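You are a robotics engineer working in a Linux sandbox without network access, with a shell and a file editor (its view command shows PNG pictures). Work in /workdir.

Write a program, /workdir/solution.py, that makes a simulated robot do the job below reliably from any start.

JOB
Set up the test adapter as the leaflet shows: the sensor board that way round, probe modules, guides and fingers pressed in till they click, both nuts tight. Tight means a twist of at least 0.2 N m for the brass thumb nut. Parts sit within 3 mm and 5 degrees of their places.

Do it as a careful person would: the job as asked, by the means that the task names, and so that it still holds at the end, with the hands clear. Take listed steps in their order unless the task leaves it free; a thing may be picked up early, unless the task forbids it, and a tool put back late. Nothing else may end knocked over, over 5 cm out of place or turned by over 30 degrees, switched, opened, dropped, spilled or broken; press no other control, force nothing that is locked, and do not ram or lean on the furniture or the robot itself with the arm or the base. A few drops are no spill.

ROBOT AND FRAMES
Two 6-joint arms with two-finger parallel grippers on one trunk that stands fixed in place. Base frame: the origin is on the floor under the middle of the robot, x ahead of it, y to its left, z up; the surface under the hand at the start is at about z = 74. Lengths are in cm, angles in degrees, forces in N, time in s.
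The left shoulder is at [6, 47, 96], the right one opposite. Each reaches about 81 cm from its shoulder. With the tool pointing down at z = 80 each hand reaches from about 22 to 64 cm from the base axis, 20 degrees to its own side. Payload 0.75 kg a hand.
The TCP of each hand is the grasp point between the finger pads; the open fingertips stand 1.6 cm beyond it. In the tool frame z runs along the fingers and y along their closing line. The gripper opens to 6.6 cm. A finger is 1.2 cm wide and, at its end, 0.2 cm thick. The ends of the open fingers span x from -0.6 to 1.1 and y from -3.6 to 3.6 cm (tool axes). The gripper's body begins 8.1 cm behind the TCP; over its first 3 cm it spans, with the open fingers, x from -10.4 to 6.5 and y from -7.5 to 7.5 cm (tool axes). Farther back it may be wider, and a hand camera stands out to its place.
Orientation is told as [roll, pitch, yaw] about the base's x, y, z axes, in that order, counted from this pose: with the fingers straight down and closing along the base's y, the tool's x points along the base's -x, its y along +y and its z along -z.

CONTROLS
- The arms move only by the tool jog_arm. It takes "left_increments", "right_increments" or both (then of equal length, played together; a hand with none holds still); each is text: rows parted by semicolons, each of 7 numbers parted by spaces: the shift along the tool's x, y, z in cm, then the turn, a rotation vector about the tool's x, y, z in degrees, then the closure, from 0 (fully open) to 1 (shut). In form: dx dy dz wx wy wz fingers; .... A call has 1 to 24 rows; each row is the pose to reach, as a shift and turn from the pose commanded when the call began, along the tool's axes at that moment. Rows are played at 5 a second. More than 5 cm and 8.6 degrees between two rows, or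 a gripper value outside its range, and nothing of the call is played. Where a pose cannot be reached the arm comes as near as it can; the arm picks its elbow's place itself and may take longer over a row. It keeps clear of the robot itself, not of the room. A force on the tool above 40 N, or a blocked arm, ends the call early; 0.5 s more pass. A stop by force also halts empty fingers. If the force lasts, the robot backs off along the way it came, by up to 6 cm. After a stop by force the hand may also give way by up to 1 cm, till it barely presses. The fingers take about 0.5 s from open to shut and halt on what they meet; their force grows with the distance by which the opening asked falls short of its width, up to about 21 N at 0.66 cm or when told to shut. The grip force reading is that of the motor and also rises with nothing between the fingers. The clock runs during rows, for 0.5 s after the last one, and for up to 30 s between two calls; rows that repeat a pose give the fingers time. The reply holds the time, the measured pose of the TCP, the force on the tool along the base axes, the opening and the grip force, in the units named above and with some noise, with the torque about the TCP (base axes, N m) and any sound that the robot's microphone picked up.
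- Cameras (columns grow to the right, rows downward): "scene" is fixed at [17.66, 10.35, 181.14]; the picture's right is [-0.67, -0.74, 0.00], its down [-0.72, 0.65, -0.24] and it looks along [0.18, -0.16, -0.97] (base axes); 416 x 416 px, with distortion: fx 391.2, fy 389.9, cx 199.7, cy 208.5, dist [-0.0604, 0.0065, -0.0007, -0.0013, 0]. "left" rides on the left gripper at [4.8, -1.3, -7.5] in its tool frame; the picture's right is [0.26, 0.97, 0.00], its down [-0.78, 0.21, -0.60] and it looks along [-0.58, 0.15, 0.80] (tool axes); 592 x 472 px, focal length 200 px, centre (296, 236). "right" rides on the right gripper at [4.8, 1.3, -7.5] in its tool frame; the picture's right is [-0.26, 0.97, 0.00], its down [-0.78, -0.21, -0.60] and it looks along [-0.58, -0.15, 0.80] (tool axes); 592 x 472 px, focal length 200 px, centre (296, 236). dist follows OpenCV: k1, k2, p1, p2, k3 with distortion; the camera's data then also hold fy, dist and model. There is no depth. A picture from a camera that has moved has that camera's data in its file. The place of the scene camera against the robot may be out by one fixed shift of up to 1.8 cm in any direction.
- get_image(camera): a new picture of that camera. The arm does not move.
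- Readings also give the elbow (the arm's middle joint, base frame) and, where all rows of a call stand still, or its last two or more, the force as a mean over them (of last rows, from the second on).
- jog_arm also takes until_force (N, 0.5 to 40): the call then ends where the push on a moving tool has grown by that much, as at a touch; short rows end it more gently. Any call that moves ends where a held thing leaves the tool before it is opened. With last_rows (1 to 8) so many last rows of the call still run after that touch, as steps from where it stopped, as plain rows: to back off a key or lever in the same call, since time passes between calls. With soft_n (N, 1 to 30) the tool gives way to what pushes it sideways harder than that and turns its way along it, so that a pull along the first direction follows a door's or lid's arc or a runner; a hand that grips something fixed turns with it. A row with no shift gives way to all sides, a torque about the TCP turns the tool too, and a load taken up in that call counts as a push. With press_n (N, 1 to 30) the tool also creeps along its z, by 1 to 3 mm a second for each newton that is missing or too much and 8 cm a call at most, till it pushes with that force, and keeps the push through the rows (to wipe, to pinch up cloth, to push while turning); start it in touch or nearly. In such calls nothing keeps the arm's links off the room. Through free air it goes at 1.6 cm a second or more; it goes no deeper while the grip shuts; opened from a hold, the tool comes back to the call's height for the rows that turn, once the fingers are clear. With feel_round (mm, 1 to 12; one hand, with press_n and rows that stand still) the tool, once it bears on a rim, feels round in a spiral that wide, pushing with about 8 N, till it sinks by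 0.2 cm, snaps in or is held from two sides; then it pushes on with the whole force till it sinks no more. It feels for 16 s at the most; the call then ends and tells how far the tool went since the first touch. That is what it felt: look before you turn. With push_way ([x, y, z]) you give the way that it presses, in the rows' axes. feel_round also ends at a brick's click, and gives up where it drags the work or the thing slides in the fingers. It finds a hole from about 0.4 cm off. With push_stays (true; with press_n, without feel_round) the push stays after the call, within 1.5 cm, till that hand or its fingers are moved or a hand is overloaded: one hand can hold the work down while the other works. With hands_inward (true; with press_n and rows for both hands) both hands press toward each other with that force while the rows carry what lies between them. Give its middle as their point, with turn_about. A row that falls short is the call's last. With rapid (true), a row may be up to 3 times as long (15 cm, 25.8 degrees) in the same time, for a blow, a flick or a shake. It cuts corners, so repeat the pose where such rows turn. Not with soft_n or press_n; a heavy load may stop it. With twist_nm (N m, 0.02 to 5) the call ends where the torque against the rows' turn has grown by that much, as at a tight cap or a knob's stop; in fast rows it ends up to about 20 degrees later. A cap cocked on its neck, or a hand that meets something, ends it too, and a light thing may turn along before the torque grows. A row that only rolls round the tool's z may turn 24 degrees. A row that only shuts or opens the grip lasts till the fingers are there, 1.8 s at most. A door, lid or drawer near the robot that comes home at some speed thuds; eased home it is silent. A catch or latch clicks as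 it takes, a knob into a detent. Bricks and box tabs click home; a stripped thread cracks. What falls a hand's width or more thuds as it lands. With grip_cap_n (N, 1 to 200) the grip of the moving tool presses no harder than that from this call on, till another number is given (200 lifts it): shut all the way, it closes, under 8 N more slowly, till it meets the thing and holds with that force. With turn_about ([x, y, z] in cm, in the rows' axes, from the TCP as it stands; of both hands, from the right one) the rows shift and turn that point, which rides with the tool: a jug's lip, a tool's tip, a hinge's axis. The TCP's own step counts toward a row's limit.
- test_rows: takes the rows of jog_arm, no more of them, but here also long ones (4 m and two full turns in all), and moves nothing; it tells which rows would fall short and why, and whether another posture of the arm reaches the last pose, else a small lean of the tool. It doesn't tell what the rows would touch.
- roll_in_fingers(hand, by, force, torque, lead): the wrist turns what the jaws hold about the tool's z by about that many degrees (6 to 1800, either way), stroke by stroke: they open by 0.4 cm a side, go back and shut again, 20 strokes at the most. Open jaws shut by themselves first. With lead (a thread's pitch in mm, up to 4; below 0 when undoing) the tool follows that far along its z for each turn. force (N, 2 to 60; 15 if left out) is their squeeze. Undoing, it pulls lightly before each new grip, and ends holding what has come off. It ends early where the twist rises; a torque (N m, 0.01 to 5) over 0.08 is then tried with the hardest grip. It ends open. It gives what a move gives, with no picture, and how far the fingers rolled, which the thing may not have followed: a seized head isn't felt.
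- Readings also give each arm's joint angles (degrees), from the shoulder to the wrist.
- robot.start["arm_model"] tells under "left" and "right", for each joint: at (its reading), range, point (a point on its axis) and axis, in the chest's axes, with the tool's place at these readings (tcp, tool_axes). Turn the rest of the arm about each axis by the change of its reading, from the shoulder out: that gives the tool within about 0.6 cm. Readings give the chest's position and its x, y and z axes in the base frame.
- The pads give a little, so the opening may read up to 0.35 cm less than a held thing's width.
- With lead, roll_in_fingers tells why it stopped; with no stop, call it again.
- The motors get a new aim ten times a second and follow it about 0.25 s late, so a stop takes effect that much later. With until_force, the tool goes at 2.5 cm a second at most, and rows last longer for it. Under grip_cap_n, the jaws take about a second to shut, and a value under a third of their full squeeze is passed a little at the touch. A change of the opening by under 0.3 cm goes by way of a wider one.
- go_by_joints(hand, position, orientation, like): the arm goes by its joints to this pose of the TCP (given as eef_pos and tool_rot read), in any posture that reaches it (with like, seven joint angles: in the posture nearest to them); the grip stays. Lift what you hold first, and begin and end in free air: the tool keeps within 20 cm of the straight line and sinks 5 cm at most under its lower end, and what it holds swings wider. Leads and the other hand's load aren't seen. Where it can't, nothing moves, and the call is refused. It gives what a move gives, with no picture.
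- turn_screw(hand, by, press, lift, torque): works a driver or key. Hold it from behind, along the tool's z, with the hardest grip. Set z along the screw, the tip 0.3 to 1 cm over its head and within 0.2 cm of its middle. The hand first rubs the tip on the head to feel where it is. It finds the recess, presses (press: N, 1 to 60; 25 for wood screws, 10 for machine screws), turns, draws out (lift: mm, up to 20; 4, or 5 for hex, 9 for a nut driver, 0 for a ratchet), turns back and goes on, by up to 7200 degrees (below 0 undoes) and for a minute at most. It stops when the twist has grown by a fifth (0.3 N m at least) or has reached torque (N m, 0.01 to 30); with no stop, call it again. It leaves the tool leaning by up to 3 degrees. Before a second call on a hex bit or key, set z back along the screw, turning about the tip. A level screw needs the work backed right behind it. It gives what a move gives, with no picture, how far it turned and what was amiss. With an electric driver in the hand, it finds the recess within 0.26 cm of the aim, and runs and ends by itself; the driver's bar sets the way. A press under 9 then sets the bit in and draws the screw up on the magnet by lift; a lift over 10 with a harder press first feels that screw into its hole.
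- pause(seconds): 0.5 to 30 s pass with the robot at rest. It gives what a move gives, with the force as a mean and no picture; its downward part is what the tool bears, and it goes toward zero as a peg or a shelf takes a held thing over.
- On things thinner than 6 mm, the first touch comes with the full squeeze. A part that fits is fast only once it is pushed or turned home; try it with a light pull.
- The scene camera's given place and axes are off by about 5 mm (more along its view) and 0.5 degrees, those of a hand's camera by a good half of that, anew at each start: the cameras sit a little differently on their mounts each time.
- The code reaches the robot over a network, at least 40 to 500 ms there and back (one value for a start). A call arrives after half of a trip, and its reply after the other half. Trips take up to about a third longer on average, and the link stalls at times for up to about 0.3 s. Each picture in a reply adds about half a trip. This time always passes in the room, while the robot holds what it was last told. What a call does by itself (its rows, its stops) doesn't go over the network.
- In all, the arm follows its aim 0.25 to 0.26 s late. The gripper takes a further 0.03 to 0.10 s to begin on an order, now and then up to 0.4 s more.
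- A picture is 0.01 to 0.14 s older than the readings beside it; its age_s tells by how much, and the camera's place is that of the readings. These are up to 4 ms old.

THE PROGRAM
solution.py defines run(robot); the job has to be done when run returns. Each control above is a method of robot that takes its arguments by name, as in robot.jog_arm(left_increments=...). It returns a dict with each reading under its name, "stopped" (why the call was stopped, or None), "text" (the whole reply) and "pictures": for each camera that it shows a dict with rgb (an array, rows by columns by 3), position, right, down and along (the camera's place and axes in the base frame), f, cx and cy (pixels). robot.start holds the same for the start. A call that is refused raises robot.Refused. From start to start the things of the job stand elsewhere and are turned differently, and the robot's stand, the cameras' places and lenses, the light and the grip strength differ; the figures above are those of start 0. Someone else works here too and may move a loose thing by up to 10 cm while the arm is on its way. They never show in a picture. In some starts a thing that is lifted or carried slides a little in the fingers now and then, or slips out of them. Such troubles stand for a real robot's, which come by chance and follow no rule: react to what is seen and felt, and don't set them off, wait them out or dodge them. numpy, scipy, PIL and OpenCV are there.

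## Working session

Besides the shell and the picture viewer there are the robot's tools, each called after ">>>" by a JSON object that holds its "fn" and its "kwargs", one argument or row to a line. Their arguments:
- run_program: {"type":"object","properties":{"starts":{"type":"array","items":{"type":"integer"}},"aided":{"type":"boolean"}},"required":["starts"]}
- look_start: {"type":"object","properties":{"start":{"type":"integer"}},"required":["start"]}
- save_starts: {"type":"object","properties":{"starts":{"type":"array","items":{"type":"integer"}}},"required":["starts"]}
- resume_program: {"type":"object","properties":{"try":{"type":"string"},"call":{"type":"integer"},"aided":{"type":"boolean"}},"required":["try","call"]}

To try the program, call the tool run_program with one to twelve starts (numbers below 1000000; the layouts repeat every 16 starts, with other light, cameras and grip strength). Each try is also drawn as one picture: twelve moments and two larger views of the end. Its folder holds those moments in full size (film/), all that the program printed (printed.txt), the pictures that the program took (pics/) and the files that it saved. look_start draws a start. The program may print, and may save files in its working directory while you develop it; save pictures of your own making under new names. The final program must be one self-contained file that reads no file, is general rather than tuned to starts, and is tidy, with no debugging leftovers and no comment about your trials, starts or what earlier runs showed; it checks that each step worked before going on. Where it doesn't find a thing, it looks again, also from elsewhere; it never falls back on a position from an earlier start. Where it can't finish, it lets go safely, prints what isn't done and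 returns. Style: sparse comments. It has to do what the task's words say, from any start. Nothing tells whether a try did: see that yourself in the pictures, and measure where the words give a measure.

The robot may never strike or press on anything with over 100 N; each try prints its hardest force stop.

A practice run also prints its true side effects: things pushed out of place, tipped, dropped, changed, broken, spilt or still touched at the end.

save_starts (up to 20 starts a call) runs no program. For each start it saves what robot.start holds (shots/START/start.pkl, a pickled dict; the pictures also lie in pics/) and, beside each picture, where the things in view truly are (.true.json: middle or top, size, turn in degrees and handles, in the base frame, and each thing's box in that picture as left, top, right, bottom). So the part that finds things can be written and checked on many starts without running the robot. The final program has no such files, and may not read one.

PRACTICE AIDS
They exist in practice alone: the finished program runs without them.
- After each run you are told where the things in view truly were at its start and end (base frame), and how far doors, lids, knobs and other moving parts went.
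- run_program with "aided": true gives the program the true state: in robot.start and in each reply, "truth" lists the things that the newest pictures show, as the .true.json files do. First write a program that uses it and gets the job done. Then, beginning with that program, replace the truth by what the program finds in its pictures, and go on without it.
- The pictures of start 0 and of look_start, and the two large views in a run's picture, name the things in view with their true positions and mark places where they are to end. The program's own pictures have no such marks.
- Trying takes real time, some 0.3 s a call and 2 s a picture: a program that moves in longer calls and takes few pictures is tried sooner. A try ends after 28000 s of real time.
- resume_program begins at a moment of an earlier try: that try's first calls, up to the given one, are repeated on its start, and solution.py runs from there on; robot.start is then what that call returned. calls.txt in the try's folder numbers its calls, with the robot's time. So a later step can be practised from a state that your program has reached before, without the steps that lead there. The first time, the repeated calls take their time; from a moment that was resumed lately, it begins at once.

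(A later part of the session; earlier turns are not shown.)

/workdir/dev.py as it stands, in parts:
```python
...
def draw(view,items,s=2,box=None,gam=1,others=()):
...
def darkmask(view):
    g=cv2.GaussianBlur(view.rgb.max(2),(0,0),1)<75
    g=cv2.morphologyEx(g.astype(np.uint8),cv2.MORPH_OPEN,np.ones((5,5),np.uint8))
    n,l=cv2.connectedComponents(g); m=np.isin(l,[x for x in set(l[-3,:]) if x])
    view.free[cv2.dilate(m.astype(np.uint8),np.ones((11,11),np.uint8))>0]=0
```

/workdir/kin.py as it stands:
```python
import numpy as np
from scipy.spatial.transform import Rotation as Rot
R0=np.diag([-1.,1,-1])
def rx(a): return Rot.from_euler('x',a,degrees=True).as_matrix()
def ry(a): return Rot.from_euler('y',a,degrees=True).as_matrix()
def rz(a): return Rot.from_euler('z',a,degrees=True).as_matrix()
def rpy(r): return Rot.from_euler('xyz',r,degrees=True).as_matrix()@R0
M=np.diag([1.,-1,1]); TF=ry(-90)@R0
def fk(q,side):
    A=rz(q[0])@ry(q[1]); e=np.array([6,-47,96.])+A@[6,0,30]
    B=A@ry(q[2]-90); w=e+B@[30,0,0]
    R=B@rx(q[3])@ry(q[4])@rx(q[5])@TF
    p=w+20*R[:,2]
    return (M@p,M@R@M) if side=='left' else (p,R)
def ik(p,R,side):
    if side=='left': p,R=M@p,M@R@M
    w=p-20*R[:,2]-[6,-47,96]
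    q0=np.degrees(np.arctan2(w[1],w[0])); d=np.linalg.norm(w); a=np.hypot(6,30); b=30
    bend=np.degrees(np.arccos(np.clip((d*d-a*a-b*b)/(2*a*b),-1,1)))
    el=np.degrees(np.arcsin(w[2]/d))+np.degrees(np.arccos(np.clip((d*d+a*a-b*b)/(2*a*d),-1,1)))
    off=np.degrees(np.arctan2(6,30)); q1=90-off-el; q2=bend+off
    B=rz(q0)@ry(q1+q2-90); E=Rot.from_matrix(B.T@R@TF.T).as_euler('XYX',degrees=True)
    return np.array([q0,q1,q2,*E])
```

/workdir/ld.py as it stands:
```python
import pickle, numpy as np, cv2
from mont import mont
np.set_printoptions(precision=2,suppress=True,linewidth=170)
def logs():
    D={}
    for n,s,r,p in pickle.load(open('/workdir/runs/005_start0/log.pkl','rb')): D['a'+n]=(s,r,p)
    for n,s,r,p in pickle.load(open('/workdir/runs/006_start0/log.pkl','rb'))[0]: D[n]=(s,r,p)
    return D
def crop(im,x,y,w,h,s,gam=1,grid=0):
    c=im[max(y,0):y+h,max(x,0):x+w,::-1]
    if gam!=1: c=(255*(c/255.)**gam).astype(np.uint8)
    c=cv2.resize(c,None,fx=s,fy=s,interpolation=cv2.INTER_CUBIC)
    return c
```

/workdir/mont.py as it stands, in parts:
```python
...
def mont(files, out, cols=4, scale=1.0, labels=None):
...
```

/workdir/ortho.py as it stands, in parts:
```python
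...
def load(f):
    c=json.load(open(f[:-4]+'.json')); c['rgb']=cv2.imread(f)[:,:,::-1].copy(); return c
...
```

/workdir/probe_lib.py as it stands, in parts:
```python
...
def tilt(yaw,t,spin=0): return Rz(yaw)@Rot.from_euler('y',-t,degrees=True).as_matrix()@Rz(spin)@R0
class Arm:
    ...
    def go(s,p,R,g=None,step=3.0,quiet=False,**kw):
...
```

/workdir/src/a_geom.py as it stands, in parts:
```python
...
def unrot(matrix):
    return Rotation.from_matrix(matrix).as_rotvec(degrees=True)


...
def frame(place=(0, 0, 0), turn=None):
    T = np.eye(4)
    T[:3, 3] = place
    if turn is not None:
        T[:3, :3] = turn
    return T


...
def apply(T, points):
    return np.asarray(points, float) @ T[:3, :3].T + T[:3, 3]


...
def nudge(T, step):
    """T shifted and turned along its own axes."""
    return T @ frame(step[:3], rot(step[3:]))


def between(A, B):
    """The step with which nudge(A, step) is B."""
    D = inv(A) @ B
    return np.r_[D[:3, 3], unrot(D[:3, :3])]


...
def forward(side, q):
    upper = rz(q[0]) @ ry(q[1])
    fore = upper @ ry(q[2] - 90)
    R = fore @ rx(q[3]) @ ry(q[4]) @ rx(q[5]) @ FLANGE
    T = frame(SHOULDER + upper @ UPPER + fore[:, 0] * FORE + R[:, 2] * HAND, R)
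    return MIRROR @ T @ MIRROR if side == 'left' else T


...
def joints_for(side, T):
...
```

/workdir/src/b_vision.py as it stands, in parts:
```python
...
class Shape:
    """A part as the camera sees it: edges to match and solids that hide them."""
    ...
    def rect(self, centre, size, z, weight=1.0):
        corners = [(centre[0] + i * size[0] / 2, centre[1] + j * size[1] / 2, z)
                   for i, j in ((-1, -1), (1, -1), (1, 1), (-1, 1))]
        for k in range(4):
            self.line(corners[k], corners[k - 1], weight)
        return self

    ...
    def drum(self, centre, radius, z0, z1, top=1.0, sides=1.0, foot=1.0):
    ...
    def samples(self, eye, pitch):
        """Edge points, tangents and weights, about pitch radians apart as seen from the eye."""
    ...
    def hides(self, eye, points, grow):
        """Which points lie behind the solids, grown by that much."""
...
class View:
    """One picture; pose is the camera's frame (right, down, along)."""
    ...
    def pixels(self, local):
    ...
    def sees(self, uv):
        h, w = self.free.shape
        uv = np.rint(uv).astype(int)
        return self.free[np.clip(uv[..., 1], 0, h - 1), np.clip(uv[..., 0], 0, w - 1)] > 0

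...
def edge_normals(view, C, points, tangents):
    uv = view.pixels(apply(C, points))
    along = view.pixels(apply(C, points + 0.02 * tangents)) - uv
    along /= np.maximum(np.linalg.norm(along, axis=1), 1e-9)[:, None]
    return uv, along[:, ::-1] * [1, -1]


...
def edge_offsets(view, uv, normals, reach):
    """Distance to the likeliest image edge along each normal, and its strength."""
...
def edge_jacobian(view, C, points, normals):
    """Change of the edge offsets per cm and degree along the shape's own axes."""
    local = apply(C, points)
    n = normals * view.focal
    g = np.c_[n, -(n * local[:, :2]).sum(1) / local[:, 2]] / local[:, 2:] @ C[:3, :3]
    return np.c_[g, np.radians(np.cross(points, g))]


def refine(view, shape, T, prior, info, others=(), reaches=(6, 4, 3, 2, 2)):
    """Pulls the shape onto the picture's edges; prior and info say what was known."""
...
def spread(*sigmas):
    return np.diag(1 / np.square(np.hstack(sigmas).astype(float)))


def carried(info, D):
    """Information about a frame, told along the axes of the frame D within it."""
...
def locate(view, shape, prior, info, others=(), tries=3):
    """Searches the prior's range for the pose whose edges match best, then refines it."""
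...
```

View /workdir/v/a.png

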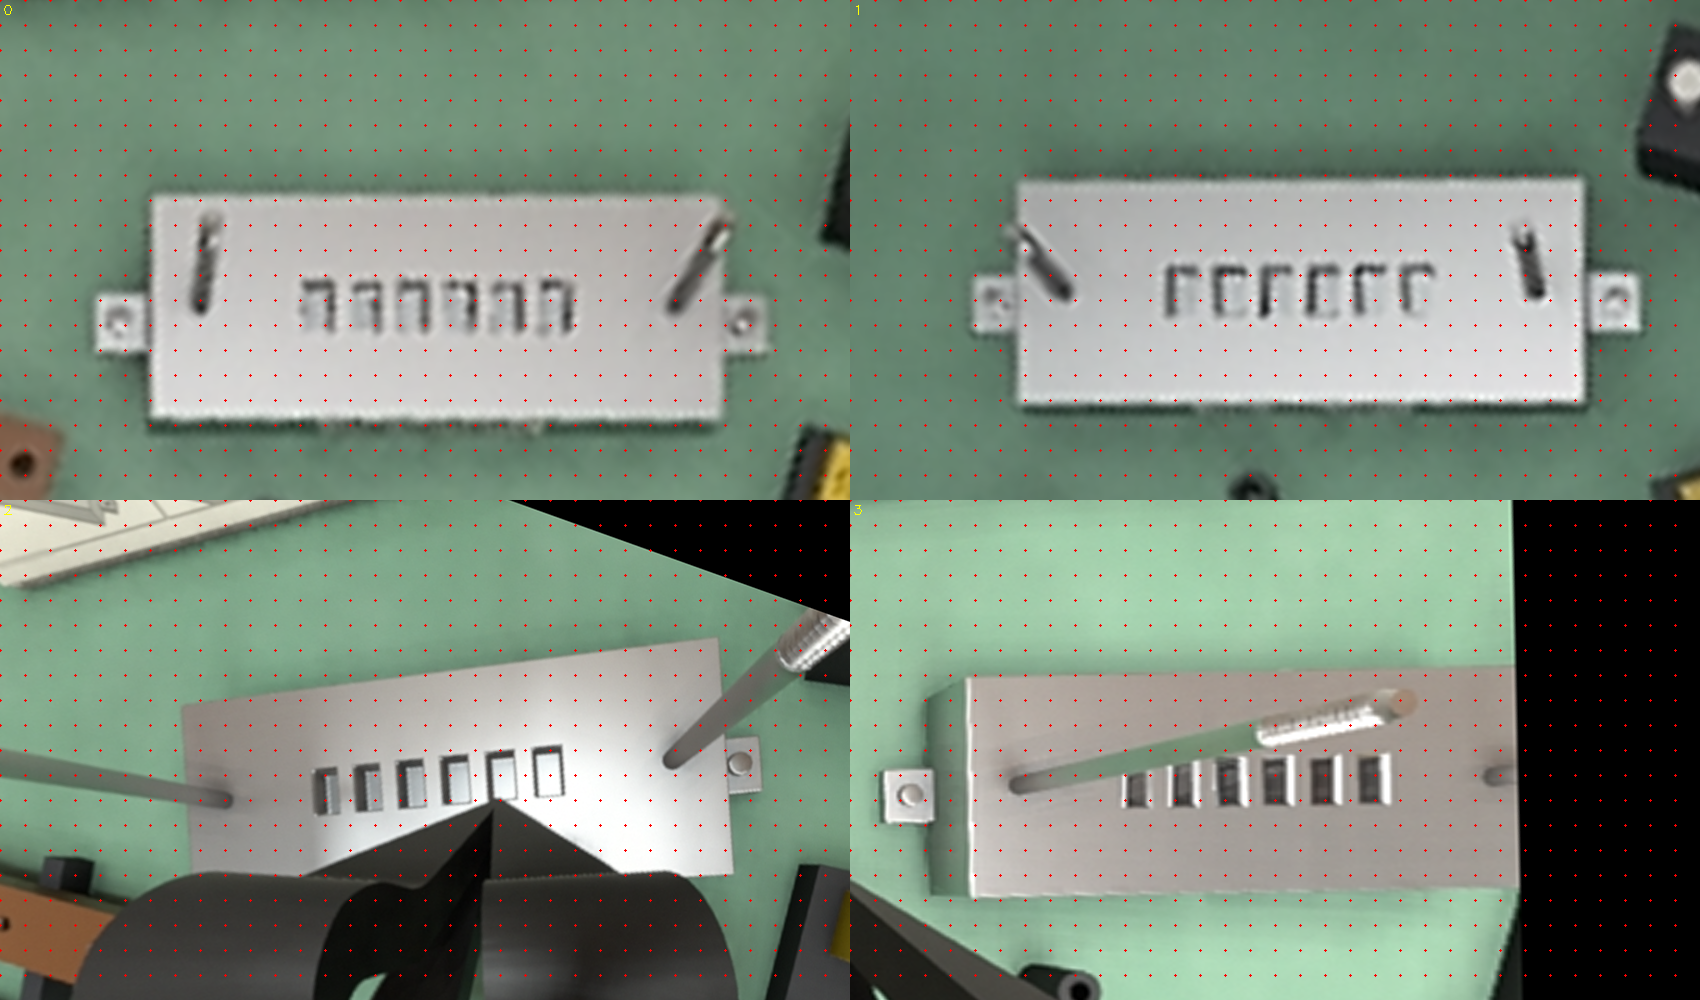

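```bash
cd /workdir; cat > calib.py <<'EOF'
from dev import *
def fit_params(make,P,free,obs,iters=6,reach=2.5,verbose=True,others=None):
    """obs: list of [view,T]; optimises the free params and all poses."""
    P=dict(P)
    for it in range(iters):
        sh=make(P); shs=[make({**P,k:P[k]+1e-5}) for k in free]
        n=len(free); H=np.eye(n)*1e-1; g=np.zeros(n); keepd=[]
        for o in obs:
            view,T=o[0],o[1]
            eye=apply(inv(T),view.pose[:3,3]); C=inv(view.pose)@T
            p,t,w=sh.samples(eye,3/view.focal[0]); loc=apply(C,p)
            keep=(loc[:,2]>1.5)&view.sees(view.pixels(loc))&~sh.hides(eye,p,-0.025)
            ps=[s.samples(eye,3/view.focal[0])[0] for s in shs]
            if any(len(x)!=len(p) for x in ps) or keep.sum()<10: keepd.append(None); continue
            p0=p[keep]; uv,nr=edge_normals(view,C,p0,t[keep]); off,st=edge_offsets(view,uv,nr,reach)
            J=edge_jacobian(view,C,p0,nr)
            K=np.array([((view.pixels(apply(C,x[keep]))-uv)*nr).sum(1)/1e-5 for x in ps]).T
            W=w[keep]*st/(1+(off/(reach/2.5))**2)**2
            A=J.T@(J*W[:,None])+np.eye(6)*1e-2; B=J.T@(K*W[:,None]); b=J.T@(W*off); Ai=np.linalg.inv(A)
            H+=K.T@(K*W[:,None])-B.T@Ai@B; g+=K.T@(W*off)-B.T@Ai@b; keepd.append((Ai,B,b))
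        d=np.linalg.solve(H,g)
        for k,x in zip(free,d): P[k]+=x
        for o,kd in zip(obs,keepd):
            if kd: o[1]=nudge(o[1],kd[0]@(kd[2]-kd[1]@d))
    if verbose: print({k:'%.3f~%.3f'%(P[k],s) for k,s in zip(free,np.sqrt(np.diag(np.linalg.inv(H))))})
    return P
def cam_prior(view,T,own=(0.5,0.5,0.2,0.2,0.2,1),pos=0.8,ang=3.5):
    D=inv(view.pose@frame((0,0,9)))@T
    cov=np.linalg.inv(carried(spread([pos]*3,[ang]*3),D))+np.diag(np.square(own))
    return np.linalg.inv(cov)
EOF
cat > t1.py <<'EOF'
from calib import *
import time
D=logs()
def base(P):
    s=Shape().box((0,0),(P['w'],P['l']),-P['h'],0,foot=0.3,sides=0.5)
    for k in range(6): s.rect((0,(2.5-k)*P['p']),(P['sw'],P['sl']),0,0.7)
    for i in (-1,1):
        s.drum((0,i*9.5),P['r'],0,P['z1'],top=0,foot=0.5)
        s.drum((0,i*9.5),P['r2'],P['z1'],P['z2'],foot=0)
        s.box((0,i*(P['l']/2+P['tl']/2)),(P['tw'],P['tl']),-P['h'],-P['th'],foot=0,sides=0)
    return s
P=dict(w=9,l=22.9,h=2.6,p=1.9,sw=2.1,sl=1.3,r=0.38,r2=0.4,z1=6.5,z2=8.4,tl=2.2,tw=2.4,th=2.2)
obs=[]
for n in ['base1','base2','base3','base4','base5','base6','base7','base8','base9','base10','baseL1','abaseL1','abase2','abase3','abase4','abase5','abase6','agrip1','bar1','leaf2']:
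    v=View(D[n][2]); darkmask(v); T=frame((58,-5,76.6)); t=time.time()
    f=locate(v,base(P),T,cam_prior(v,T))
    print(n,'%.2f %.0f %.2fs'%(f.share,f.count,time.time()-t)); obs.append([v,f.pose,n])
P=fit_params(base,P,list(P),obs,8,5)
for o in obs:
    T=frame((58,-5,76.6)); o[1]=locate(o[0],base(P),T,cam_prior(o[0],T)).pose
P=fit_params(base,P,list(P),obs,8,2.5)
for v,T,n in obs:
    s,r,_=D[n]; tool=frame(r[s+'_eef_pos'],Rotation.from_euler('xyz',r[s+'_tool_rot'],degrees=True).as_matrix()@DOWN)
    true=frame((58,-5,74+P['h']))@inv(T)@tool
    print(n.ljust(8),s[0],np.delete(r[s+'_joint angles'],2),'world',true[:3,3]-tool[:3,3],unrot(true[:3,:3]@tool[:3,:3].T),'dq',joints_for(s,true)-joints_for(s,tool))
mont([draw(v,[(base(P),T)],1) for v,T,n in obs[:12]],'v/a.png',3,1,[o[2] for o in obs])
EOF
python3 t1.py
```

```text
base1 0.78 156 0.32s
base2 0.71 191 0.29s
base3 0.66 167 0.28s
base4 0.67 137 0.27s
base5 0.79 181 0.29s
base6 0.80 129 0.27s
base7 0.91 155 0.26s
base8 0.88 155 0.26s
base9 0.85 155 0.27s
base10 0.82 218 0.29s
baseL1 0.84 177 0.28s
abaseL1 0.76 169 0.29s
abase2 0.83 115 0.25s
abase3 0.69 179 0.29s
abase4 0.76 170 0.28s
abase5 0.83 183 0.31s
abase6 0.88 155 0.28s
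agrip1 0.74 105 0.27s
bar1 0.76 107 0.28s
leaf2 0.74 86 0.28s
{'w': '8.984~0.007', 'l': '22.937~0.014', 'h': '2.076~0.015', 'p': '1.900~0.002', 'sw': '1.931~0.009', 'sl': '1.201~0.006', 'r': '0.384~0.002', 'r2': '0.362~0.003', 'z1': '6.500~3.162', 'z2': '8.399~0.014', 'tl': '2.207~0.014', 'tw': '2.380~0.017', 'th': '1.754~0.016'}
{'w': '8.989~0.007', 'l': '22.915~0.015', 'h': '2.076~0.017', 'p': '1.898~0.002', 'sw': '1.977~0.010', 'sl': '1.211~0.007', 'r': '0.384~0.002', 'r2': '0.371~0.004', 'z1': '6.500~3.162', 'z2': '8.384~0.015', 'tl': '2.223~0.013', 'tw': '2.388~0.017', 'th': '1.733~0.015'}
base1    r [ 42.6  37.6  67.1 -18.2  44.4  32.1] world [-0.42 -0.5   0.39] [ 5.53  0.66 -4.04] dq [-0.7  -2.77  4.74  1.46 -4.35  5.15]
base2    r [ 48.7  52.5  55.9 -45.3  48.4  72.6] world [-0.72 -0.62 -0.08] [ 6.16  0.71 -2.64] dq [-0.59 -3.57  6.89 -0.35 -4.99  7.74]
base3    r [ 51.9  66.1  39.8 -48.1  51.6  75.3] world [-0.75 -0.63 -0.1 ] [ 6.21  0.98 -2.19] dq [-0.53 -5.05 10.06 -1.32 -6.03  9.41]
base4    r [ 44.3  59.9  47.8 -25.5  54.3  55.9] world [-0.56 -0.57 -0.01] [ 5.45 -0.22 -3.91] dq [-0.69 -4.1   8.39  0.49 -6.7   6.56]
base5    r [35.5 48.3 46.8  1.7 65.1 -5. ] world [-0.22 -0.45  0.33] [ 4.23  0.18 -5.11] dq [-0.79 -3.7   6.93  2.17 -5.69  4.06]
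base6    r [ 44.1  39.7  65.5 -24.4  40.8 -52.2] world [-0.68 -0.03  0.43] [ 5.85  0.59 -3.53] dq [-0.06 -2.57  4.49  0.22 -4.24  6.62]
base7    r [  44.1   40.    65.3  -24.1   40.3 -137.3] world [-0.93 -0.18  0.1 ] [ 6.19  0.88 -3.36] dq [-0.14 -3.01  5.93  0.41 -5.37  6.78]
base8    r [  47.8   54.4   52.1  -43.5   49.3 -110.2] world [-0.35 -0.02 -0.12] [ 5.8   4.11 -2.7 ] dq [-1.11 -1.12  0.57  6.88 -0.97  0.37]
base9    r [  47.1   59.5   47.6  -37.7   50.  -114.2] world [-1.02 -0.07 -0.19] [ 6.09  0.38 -3.06] dq [-0.   -3.67  7.68 -0.55 -5.6   8.43]
base10   r [  45.4   53.6   60.1  -33.9   47.  -115.7] world [-1.02 -0.01 -0.19] [ 5.56 -0.02 -3.75] dq [ 0.13 -2.72  5.92 -0.48 -4.91  7.92]
baseL1   l [  42.6   48.1   55.6  -12.9   37.8 -159.9] world [-0.54 -0.6   0.06] [ 0.08 -0.42 -1.36] dq [ 0.62 -0.29  0.58  0.13 -0.67 -0.81]
abaseL1  l [39.6 38.7 69.1 -8.5 38.4 14.9] world [-0.59 -0.62  0.03] [ 0.31 -0.05 -1.27] dq [ 0.75 -0.14  0.16  0.13  0.08 -0.69]
abase2   r [ 48.1  48.9  52.5 -42.4  59.4  71.8] world [-0.69 -0.67 -0.08] [ 6.09  0.11 -2.55] dq [-0.68 -4.14  7.57  0.61 -5.24  7.08]
abase3   r [ 49.6  59.6  41.3 -42.6  60.7  72.7] world [-0.72 -0.66 -0.14] [ 6.06 -0.07 -2.49] dq [-0.55 -5.21 10.22 -0.4  -6.42  8.64]
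abase4   r [ 43.3  53.8  49.1 -25.8  62.4  60.4] world [-0.61 -0.59 -0.05] [ 5.26 -0.61 -3.89] dq [-0.69 -4.27  8.31  0.9  -6.35  6.35]
abase5   r [34.9 44.5 46.9 -0.9 71.9  3.1] world [-0.24 -0.48  0.24] [ 4.21 -0.16 -4.92] dq [-0.89 -3.86  7.11  2.13 -5.78  4.08]
abase6   r [ 43.7  36.2  61.4 -25.4  51.6 132.7] world [-0.82 -0.64 -0.05] [ 6.05  0.48 -3.13] dq [-0.66 -3.86  7.17  1.1  -5.75  6.01]
agrip1   l [ 28.7   6.9  98.4  46.3  58.7 -80.2] world [-0.23 -0.85  0.44] [-1.33 -1.27 -1.02] dq [ 0.89 -0.03 -0.16  1.31 -0.87 -1.56]
bar1     l [  30.4   29.    97.4  -22.3   20.6 -147. ] world [-0.38 -0.64  0.29] [ 0.96 -0.12 -0.92] dq [ 1.07 -0.25 -0.3  -1.22  1.12  0.63]
leaf2    r [  28.8   53.8   61.2  -32.     1.1 -138.5] world [-0.48 -0.55  0.67] [ 7.04  1.5  -1.47] dq [ -0.85  -2.11   4.24 188.82   2.53 177.66]
```

View /workdir/v/a.png

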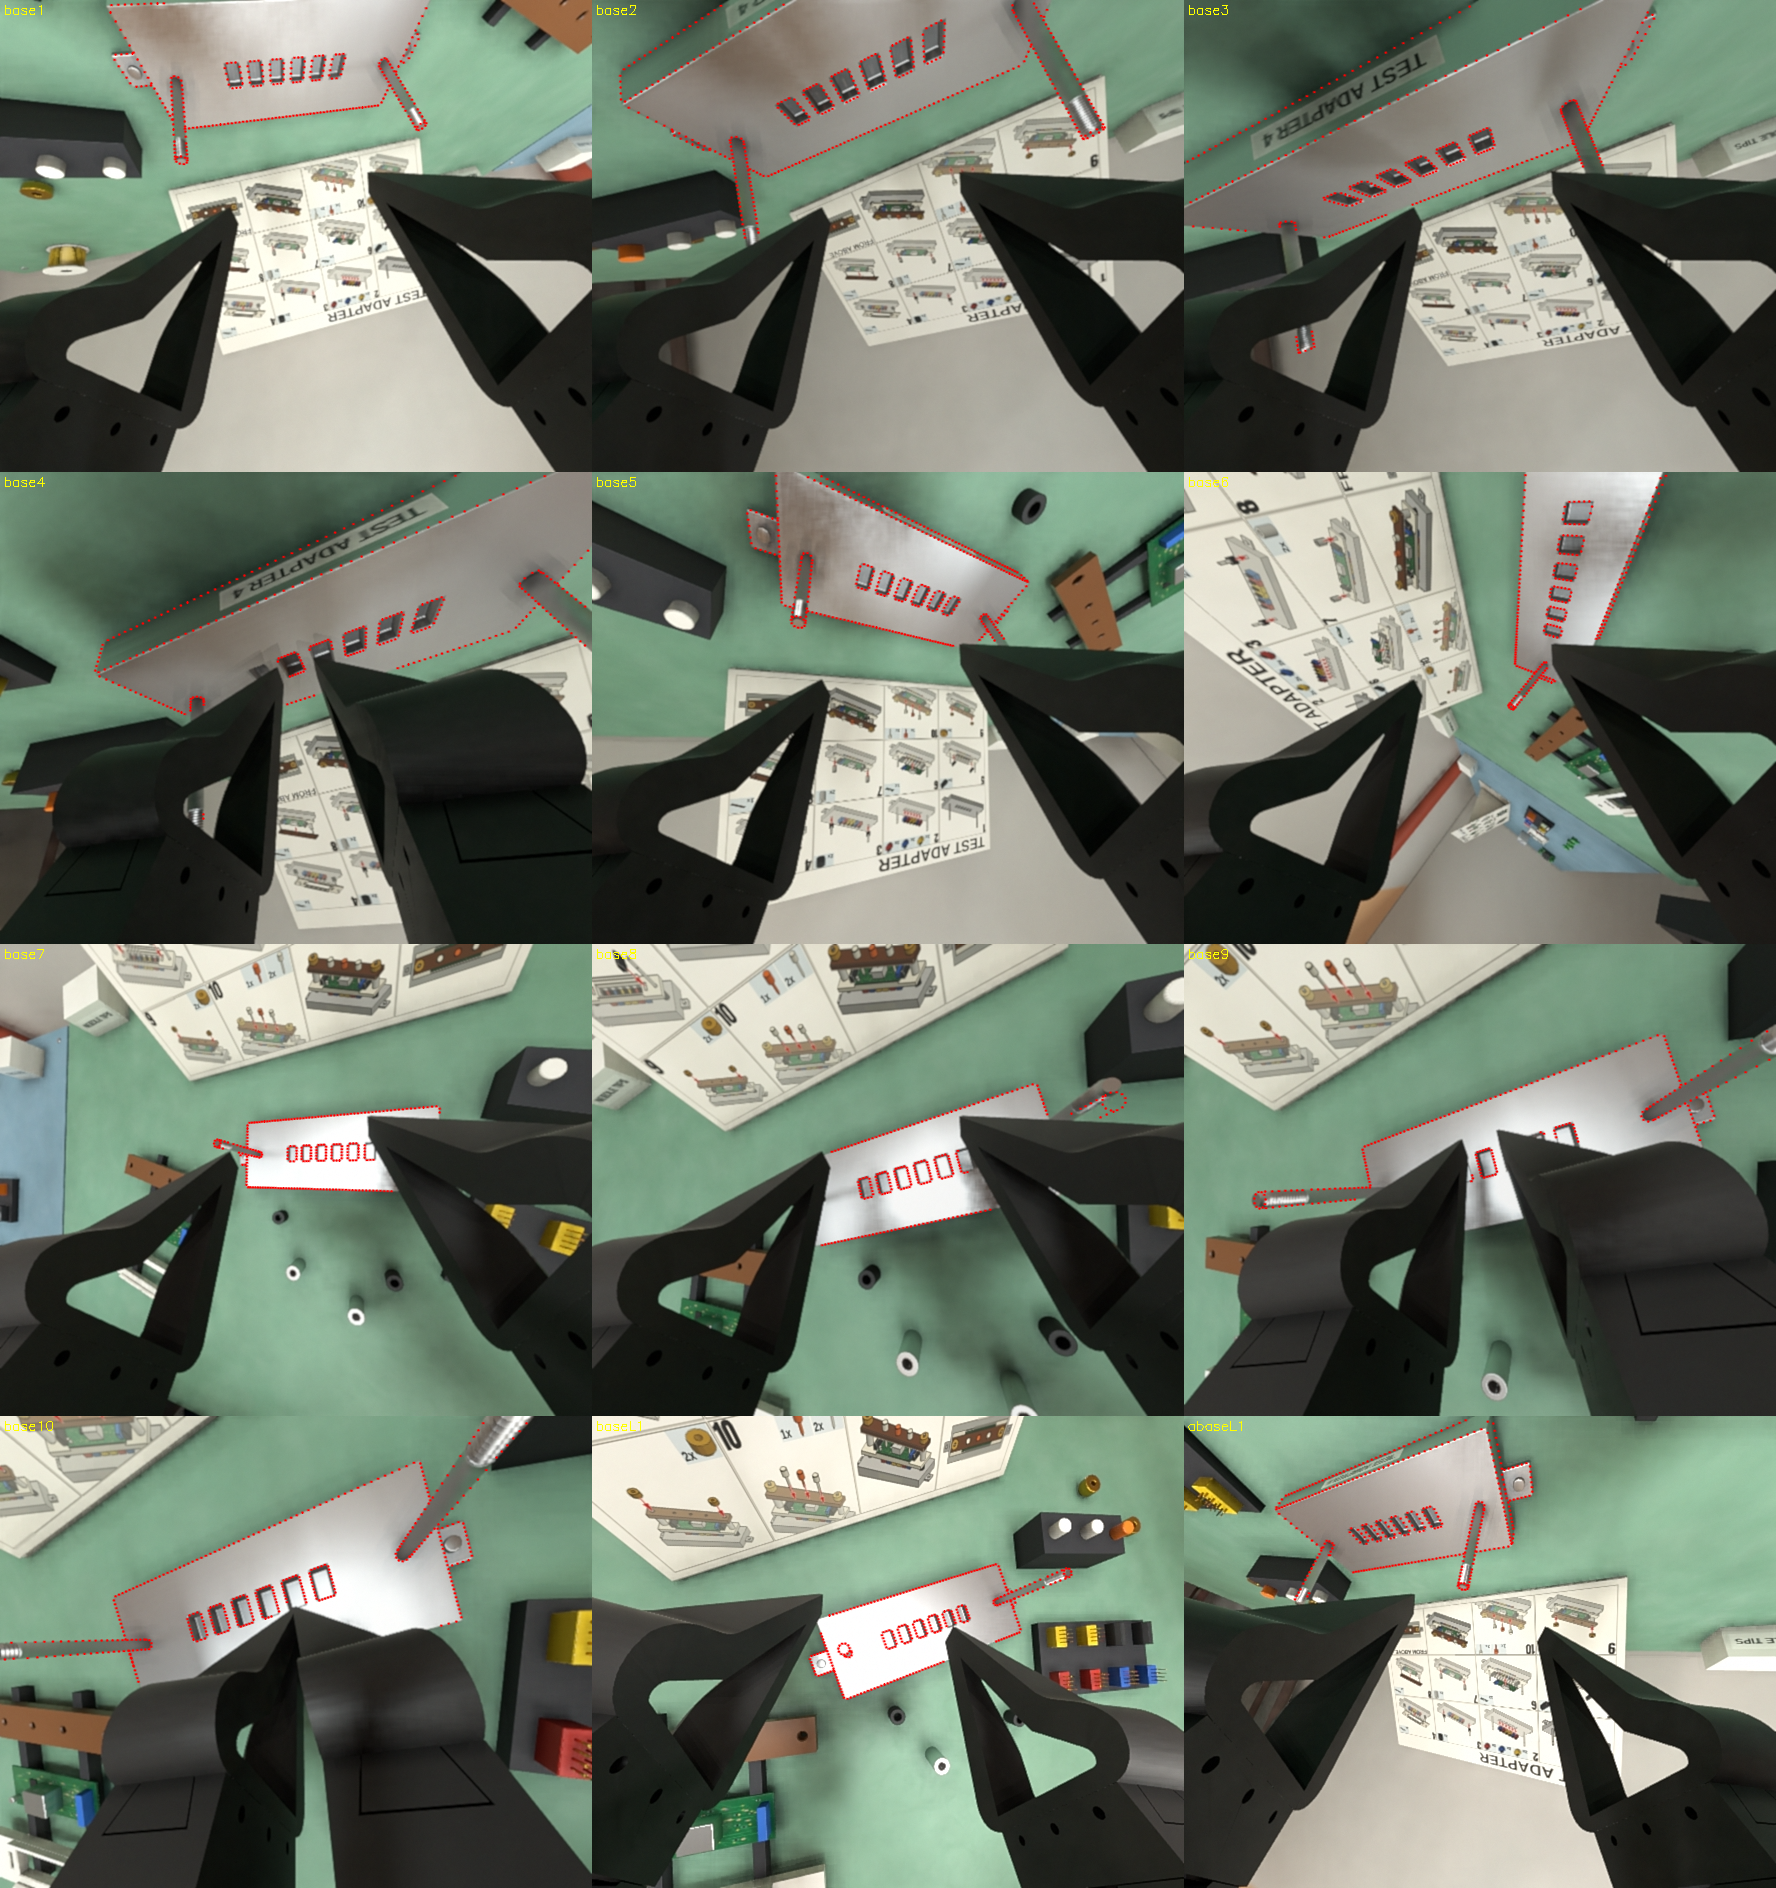

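```bash
cd /workdir; cat >> t1.py <<'EOF'
data=[]
for v,T,n in obs:
    s,r,_=D[n]; tool=frame(r[s+'_eef_pos'],Rotation.from_euler('xyz',r[s+'_tool_rot'],degrees=True).as_matrix()@DOWN)
    f=refine(v,base(P),T,T,np.eye(6)*1e-3,reaches=(2,2))
    data.append((n,s,np.delete(r[s+'_joint angles'],2),tool,v.pose,inv(v.pose)@f.pose,f.info))
pickle.dump(data,open('kdata.pkl','wb'))
EOF
python3 t1.py >/dev/null; cat > t2.py <<'EOF'
from calib import *
from scipy.optimize import least_squares
data=[d for d in pickle.load(open('kdata.pkl','rb')) if d[1]=='right' and d[0] not in('base8',)]
def pred(x,d,mode):
    n,s,q,tool,cam,C,info=d
    F=forward(s,q); G=forward(s,q+x[:6])
    if mode==0: true=G@inv(F)@tool
    if mode==1: true=frame(tool[:3,3],(G@inv(F)@tool)[:3,:3])
    if mode==2:
        true=G@inv(F)@tool; true=nudge(true,x[18:24])
    camt=nudge(true@inv(tool)@cam,x[6:12])
    B=nudge(frame((58,-5,76.1)),x[12:18])
    return inv(camt)@B
for mode in (0,1,2):
    sig=np.r_[[5]*6,[.3]*3,[.3]*3,[1,1,.1],[.05,.05,.3],[1]*3,[4]*3]
    def res(x): return np.r_[np.concatenate([between(d[5],pred(x,d,mode))/np.r_[[.03]*3,[.15]*3] for d in data]),x/sig]
    o=least_squares(res,np.zeros(24)); print(mode,o.cost,o.x.reshape(4,6))
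    print(np.array([between(d[5],pred(o.x,d,mode)) for d in data]).std(0))
for d in data: print(d[0].ljust(8),between(d[5],pred(o.x,d,mode)),np.sqrt(np.diag(np.linalg.inv(d[6]))))
EOF
python3 t2.py
```

```text
0 79.6580925200953 [[-0.35 -0.09 -0.15  2.05 -2.48  4.52]
 [-0.16 -0.01  0.44 -0.01 -0.11 -0.01]
 [ 1.23  1.15 -0.07  0.08 -0.03 -0.01]
 [ 0.    0.    0.    0.    0.    0.  ]]
[0.06 0.04 0.04 0.11 0.12 0.15]
1 802.6323559596444 [[-0.64  0.5   0.53  2.23 -3.8   4.5 ]
 [-0.18  0.03  0.04 -0.42 -0.07 -0.  ]
 [ 0.65  0.43 -0.07  0.15  0.08  0.21]
 [ 0.    0.    0.    0.    0.    0.  ]]
[0.14 0.1  0.23 0.26 0.41 0.27]
2 77.47120943937082 [[-0.36 -0.09 -0.15  2.06 -2.48  0.69]
 [-0.    0.02  0.02 -0.01 -0.02  0.01]
 [ 1.24  1.14 -0.07  0.08 -0.03 -0.01]
 [-0.16 -0.24  0.36  0.09  0.02  3.84]]
[0.06 0.04 0.04 0.11 0.12 0.15]
base1    [-0.01 -0.    0.03 -0.12  0.16 -0.1 ] [0.02 0.01 0.03 0.18 0.21 0.13]
base2    [-0.02  0.03 -0.05 -0.06 -0.    0.02] [0.01 0.01 0.02 0.12 0.14 0.1 ]
base3    [-0.02  0.03 -0.02 -0.06  0.03  0.12] [0.02 0.01 0.01 0.11 0.14 0.13]
base4    [ 0.01  0.03 -0.03  0.02 -0.11  0.12] [0.01 0.02 0.01 0.12 0.19 0.1 ]
base5    [ 0.01 -0.06  0.01 -0.05  0.16 -0.18] [0.01 0.01 0.03 0.14 0.23 0.09]
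base6    [-0.05  0.02  0.01 -0.22 -0.13 -0.13] [0.02 0.03 0.07 0.47 0.46 0.21]
base7    [-0.01 -0.01 -0.07  0.15  0.04  0.01] [0.02 0.04 0.07 0.5  0.4  0.18]
base9    [-0.09  0.03  0.01 -0.06  0.03 -0.07] [0.01 0.02 0.02 0.18 0.13 0.08]
base10   [-0.06  0.07 -0.01 -0.34 -0.17 -0.09] [0.01 0.01 0.02 0.11 0.13 0.07]
abase2   [-0.04 -0.01  0.03 -0.02  0.13 -0.04] [0.05 0.02 0.07 0.32 0.28 0.25]
abase3   [-0.01  0.   -0.01  0.   -0.14  0.01] [0.01 0.01 0.02 0.12 0.15 0.11]
abase4   [-0.    0.02  0.01  0.03 -0.07  0.01] [0.02 0.01 0.03 0.17 0.26 0.11]
abase5   [ 0.04 -0.06  0.01 -0.    0.13 -0.15] [0.02 0.02 0.05 0.2  0.26 0.1 ]
abase6   [ 0.06 -0.07 -0.04  0.03 -0.03 -0.  ] [0.02 0.03 0.08 0.38 0.33 0.18]
leaf2    [ 0.18 -0.03  0.12  0.02  0.26  0.46] [0.03 0.03 0.07 0.58 0.41 0.22]
```

```bash
cd /workdir
cat probe_lib.py kin.py > solution.py; cat >> solution.py <<'EOF'
def run(robot):
    L=Arm(robot,'left'); A=Arm(robot,'right')
    fr=[]
    def rec(tag,r,pic=False):
        fr.append((tag,A.p.copy(),A.R.copy(),{k:v for k,v in r.items() if k not in('pictures','truth')},robot.get_image(camera='right')['pictures']['right'] if pic else None))
    def rows(rs):
        r=robot.jog_arm(right_increments=';'.join(' '.join('%.4f'%v for v in np.r_[A.R.T@x,0,0,0,A.g]) for x in rs)); A.p=A.p+rs[-1]; return r
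    L.go([30,45,100],rpy([0,0,0]),quiet=True)
    A.go([50,-20,100],tilt(20,30),quiet=True)
    A.go([52,-14,94],tilt(0,20,90),quiet=True)
    A.go([56,-6,92],tilt(0,40,179),quiet=True)
    rec('go',A.go([57,-5,82],tilt(0,40,180),g=1,quiet=True))
    for k in range(3): rec('pause',robot.pause(seconds=0.5))
    for ax in range(3):
        e=np.eye(3)[ax]*0.15
        for k,s in enumerate([1]*5+[-1]*10+[1]*5): rec('ax%d'%ax,rows([s*e]),k%2==0)
    rng=np.random.default_rng(0)
    for k in range(12):
        d=np.array([57,-5,82])+rng.normal(size=3)*0.5-A.p
        rec('plain',rows([d,d]))
        amp=[0.8,0.8,0.6,0.6,0.4,0.4,0.25,0.25,0.1,0.1,0,0] if k%2 else [0.6,0.5,0.4,0.3,0.2,0.1,0,0]
        sg=[1,1,-1,-1]*3 if k%2 else [1,-1]*4
        rec('dith%d'%(k%2),rows([a*s*np.array([1,0.3,-0.8]) for a,s in zip(amp,sg)]),True)
    pickle.dump(fr,open('log.pkl','wb'))
EOF
```

```text
(no output)
```

>>> {"fn": "run_program", "kwargs": {
  "starts": [0],
  "aided": true
}}

```text
start 0: the program ran to its end; ended at 109 s after 134 calls; force stops 0; side effects: none; picture: runs/007_start0/film.png
truly, at the start (base frame, cm): white board carrier middle [38.7, 26.1, 75.8], turned -106.0 degrees; green sensor board middle [47.1, 23.7, 76.0], turned -106.0 degrees; brown bridge bar middle [54.7, 21.5, 75.7], turned -106.0 degrees; short black sleeve middle [43.7, -11.7, 74.9], turned -129.0 degrees; tall silver sleeve middle [43.5, -0.1, 75.5], turned -101.0 degrees; short black sleeve middle [50.0, 2.5, 74.9], turned -61.0 degrees; tall silver sleeve middle [39.8, -7.6, 75.5], turned -73.0 degrees; red probe module middle [46.1, -18.8, 76.1], turned -107.0 degrees; blue probe module middle [43.3, -28.0, 76.1], turned -107.0 degrees; yellow probe module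 middle [51.6, -20.5, 76.1], turned -107.0 degrees; yellow probe module middle [50.2, -25.1, 76.1], turned -107.0 degrees; red probe module middle [44.7, -23.4, 76.1], turned -107.0 degrees; blue probe module middle [41.9, -32.6, 76.1], turned -107.0 degrees; black board guide middle [48.9, -29.7, 75.7], turned -107.0 degrees; brass thumb nut middle [62.6, -40.3, 74.7], turned -94.0 degrees; black board guide middle [47.5, -34.3, 75.7], turned -107.0 degrees
truly, at the end (base frame, cm): white board carrier middle [38.7, 26.1, 75.8], turned -106.0 degrees; green sensor board middle [47.1, 23.7, 76.0], turned -106.0 degrees; brown bridge bar middle [54.7, 21.5, 75.7], turned -106.0 degrees; short black sleeve middle [43.7, -11.7, 74.9], turned -129.0 degrees; tall silver sleeve middle [43.5, -0.1, 75.5], turned -101.0 degrees; short black sleeve middle [50.0, 2.5, 74.9], turned -61.0 degrees; tall silver sleeve middle [39.8, -7.6, 75.5], turned -73.0 degrees; red probe module middle [46.1, -18.8, 76.1], turned -107.0 degrees; blue probe module middle [43.3, -28.0, 76.1], turned -107.0 degrees; yellow probe module middle [51.6, -20.5, 76.1], turned -107.0 degrees; yellow probe module middle [50.2, -25.1, 76.1], turned -107.0 degrees; red probe module middle [44.7, -23.4, 76.1], turned -107.0 degrees; blue probe module middle [41.9, -32.6, 76.1], turned -107.0 degrees; black board guide middle [48.9, -29.7, 75.7], turned -107.0 degrees; brass thumb nut middle [62.6, -40.3, 74.7], turned -94.0 degrees; black board guide middle [47.5, -34.3, 75.7], turned -107.0 degrees
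```

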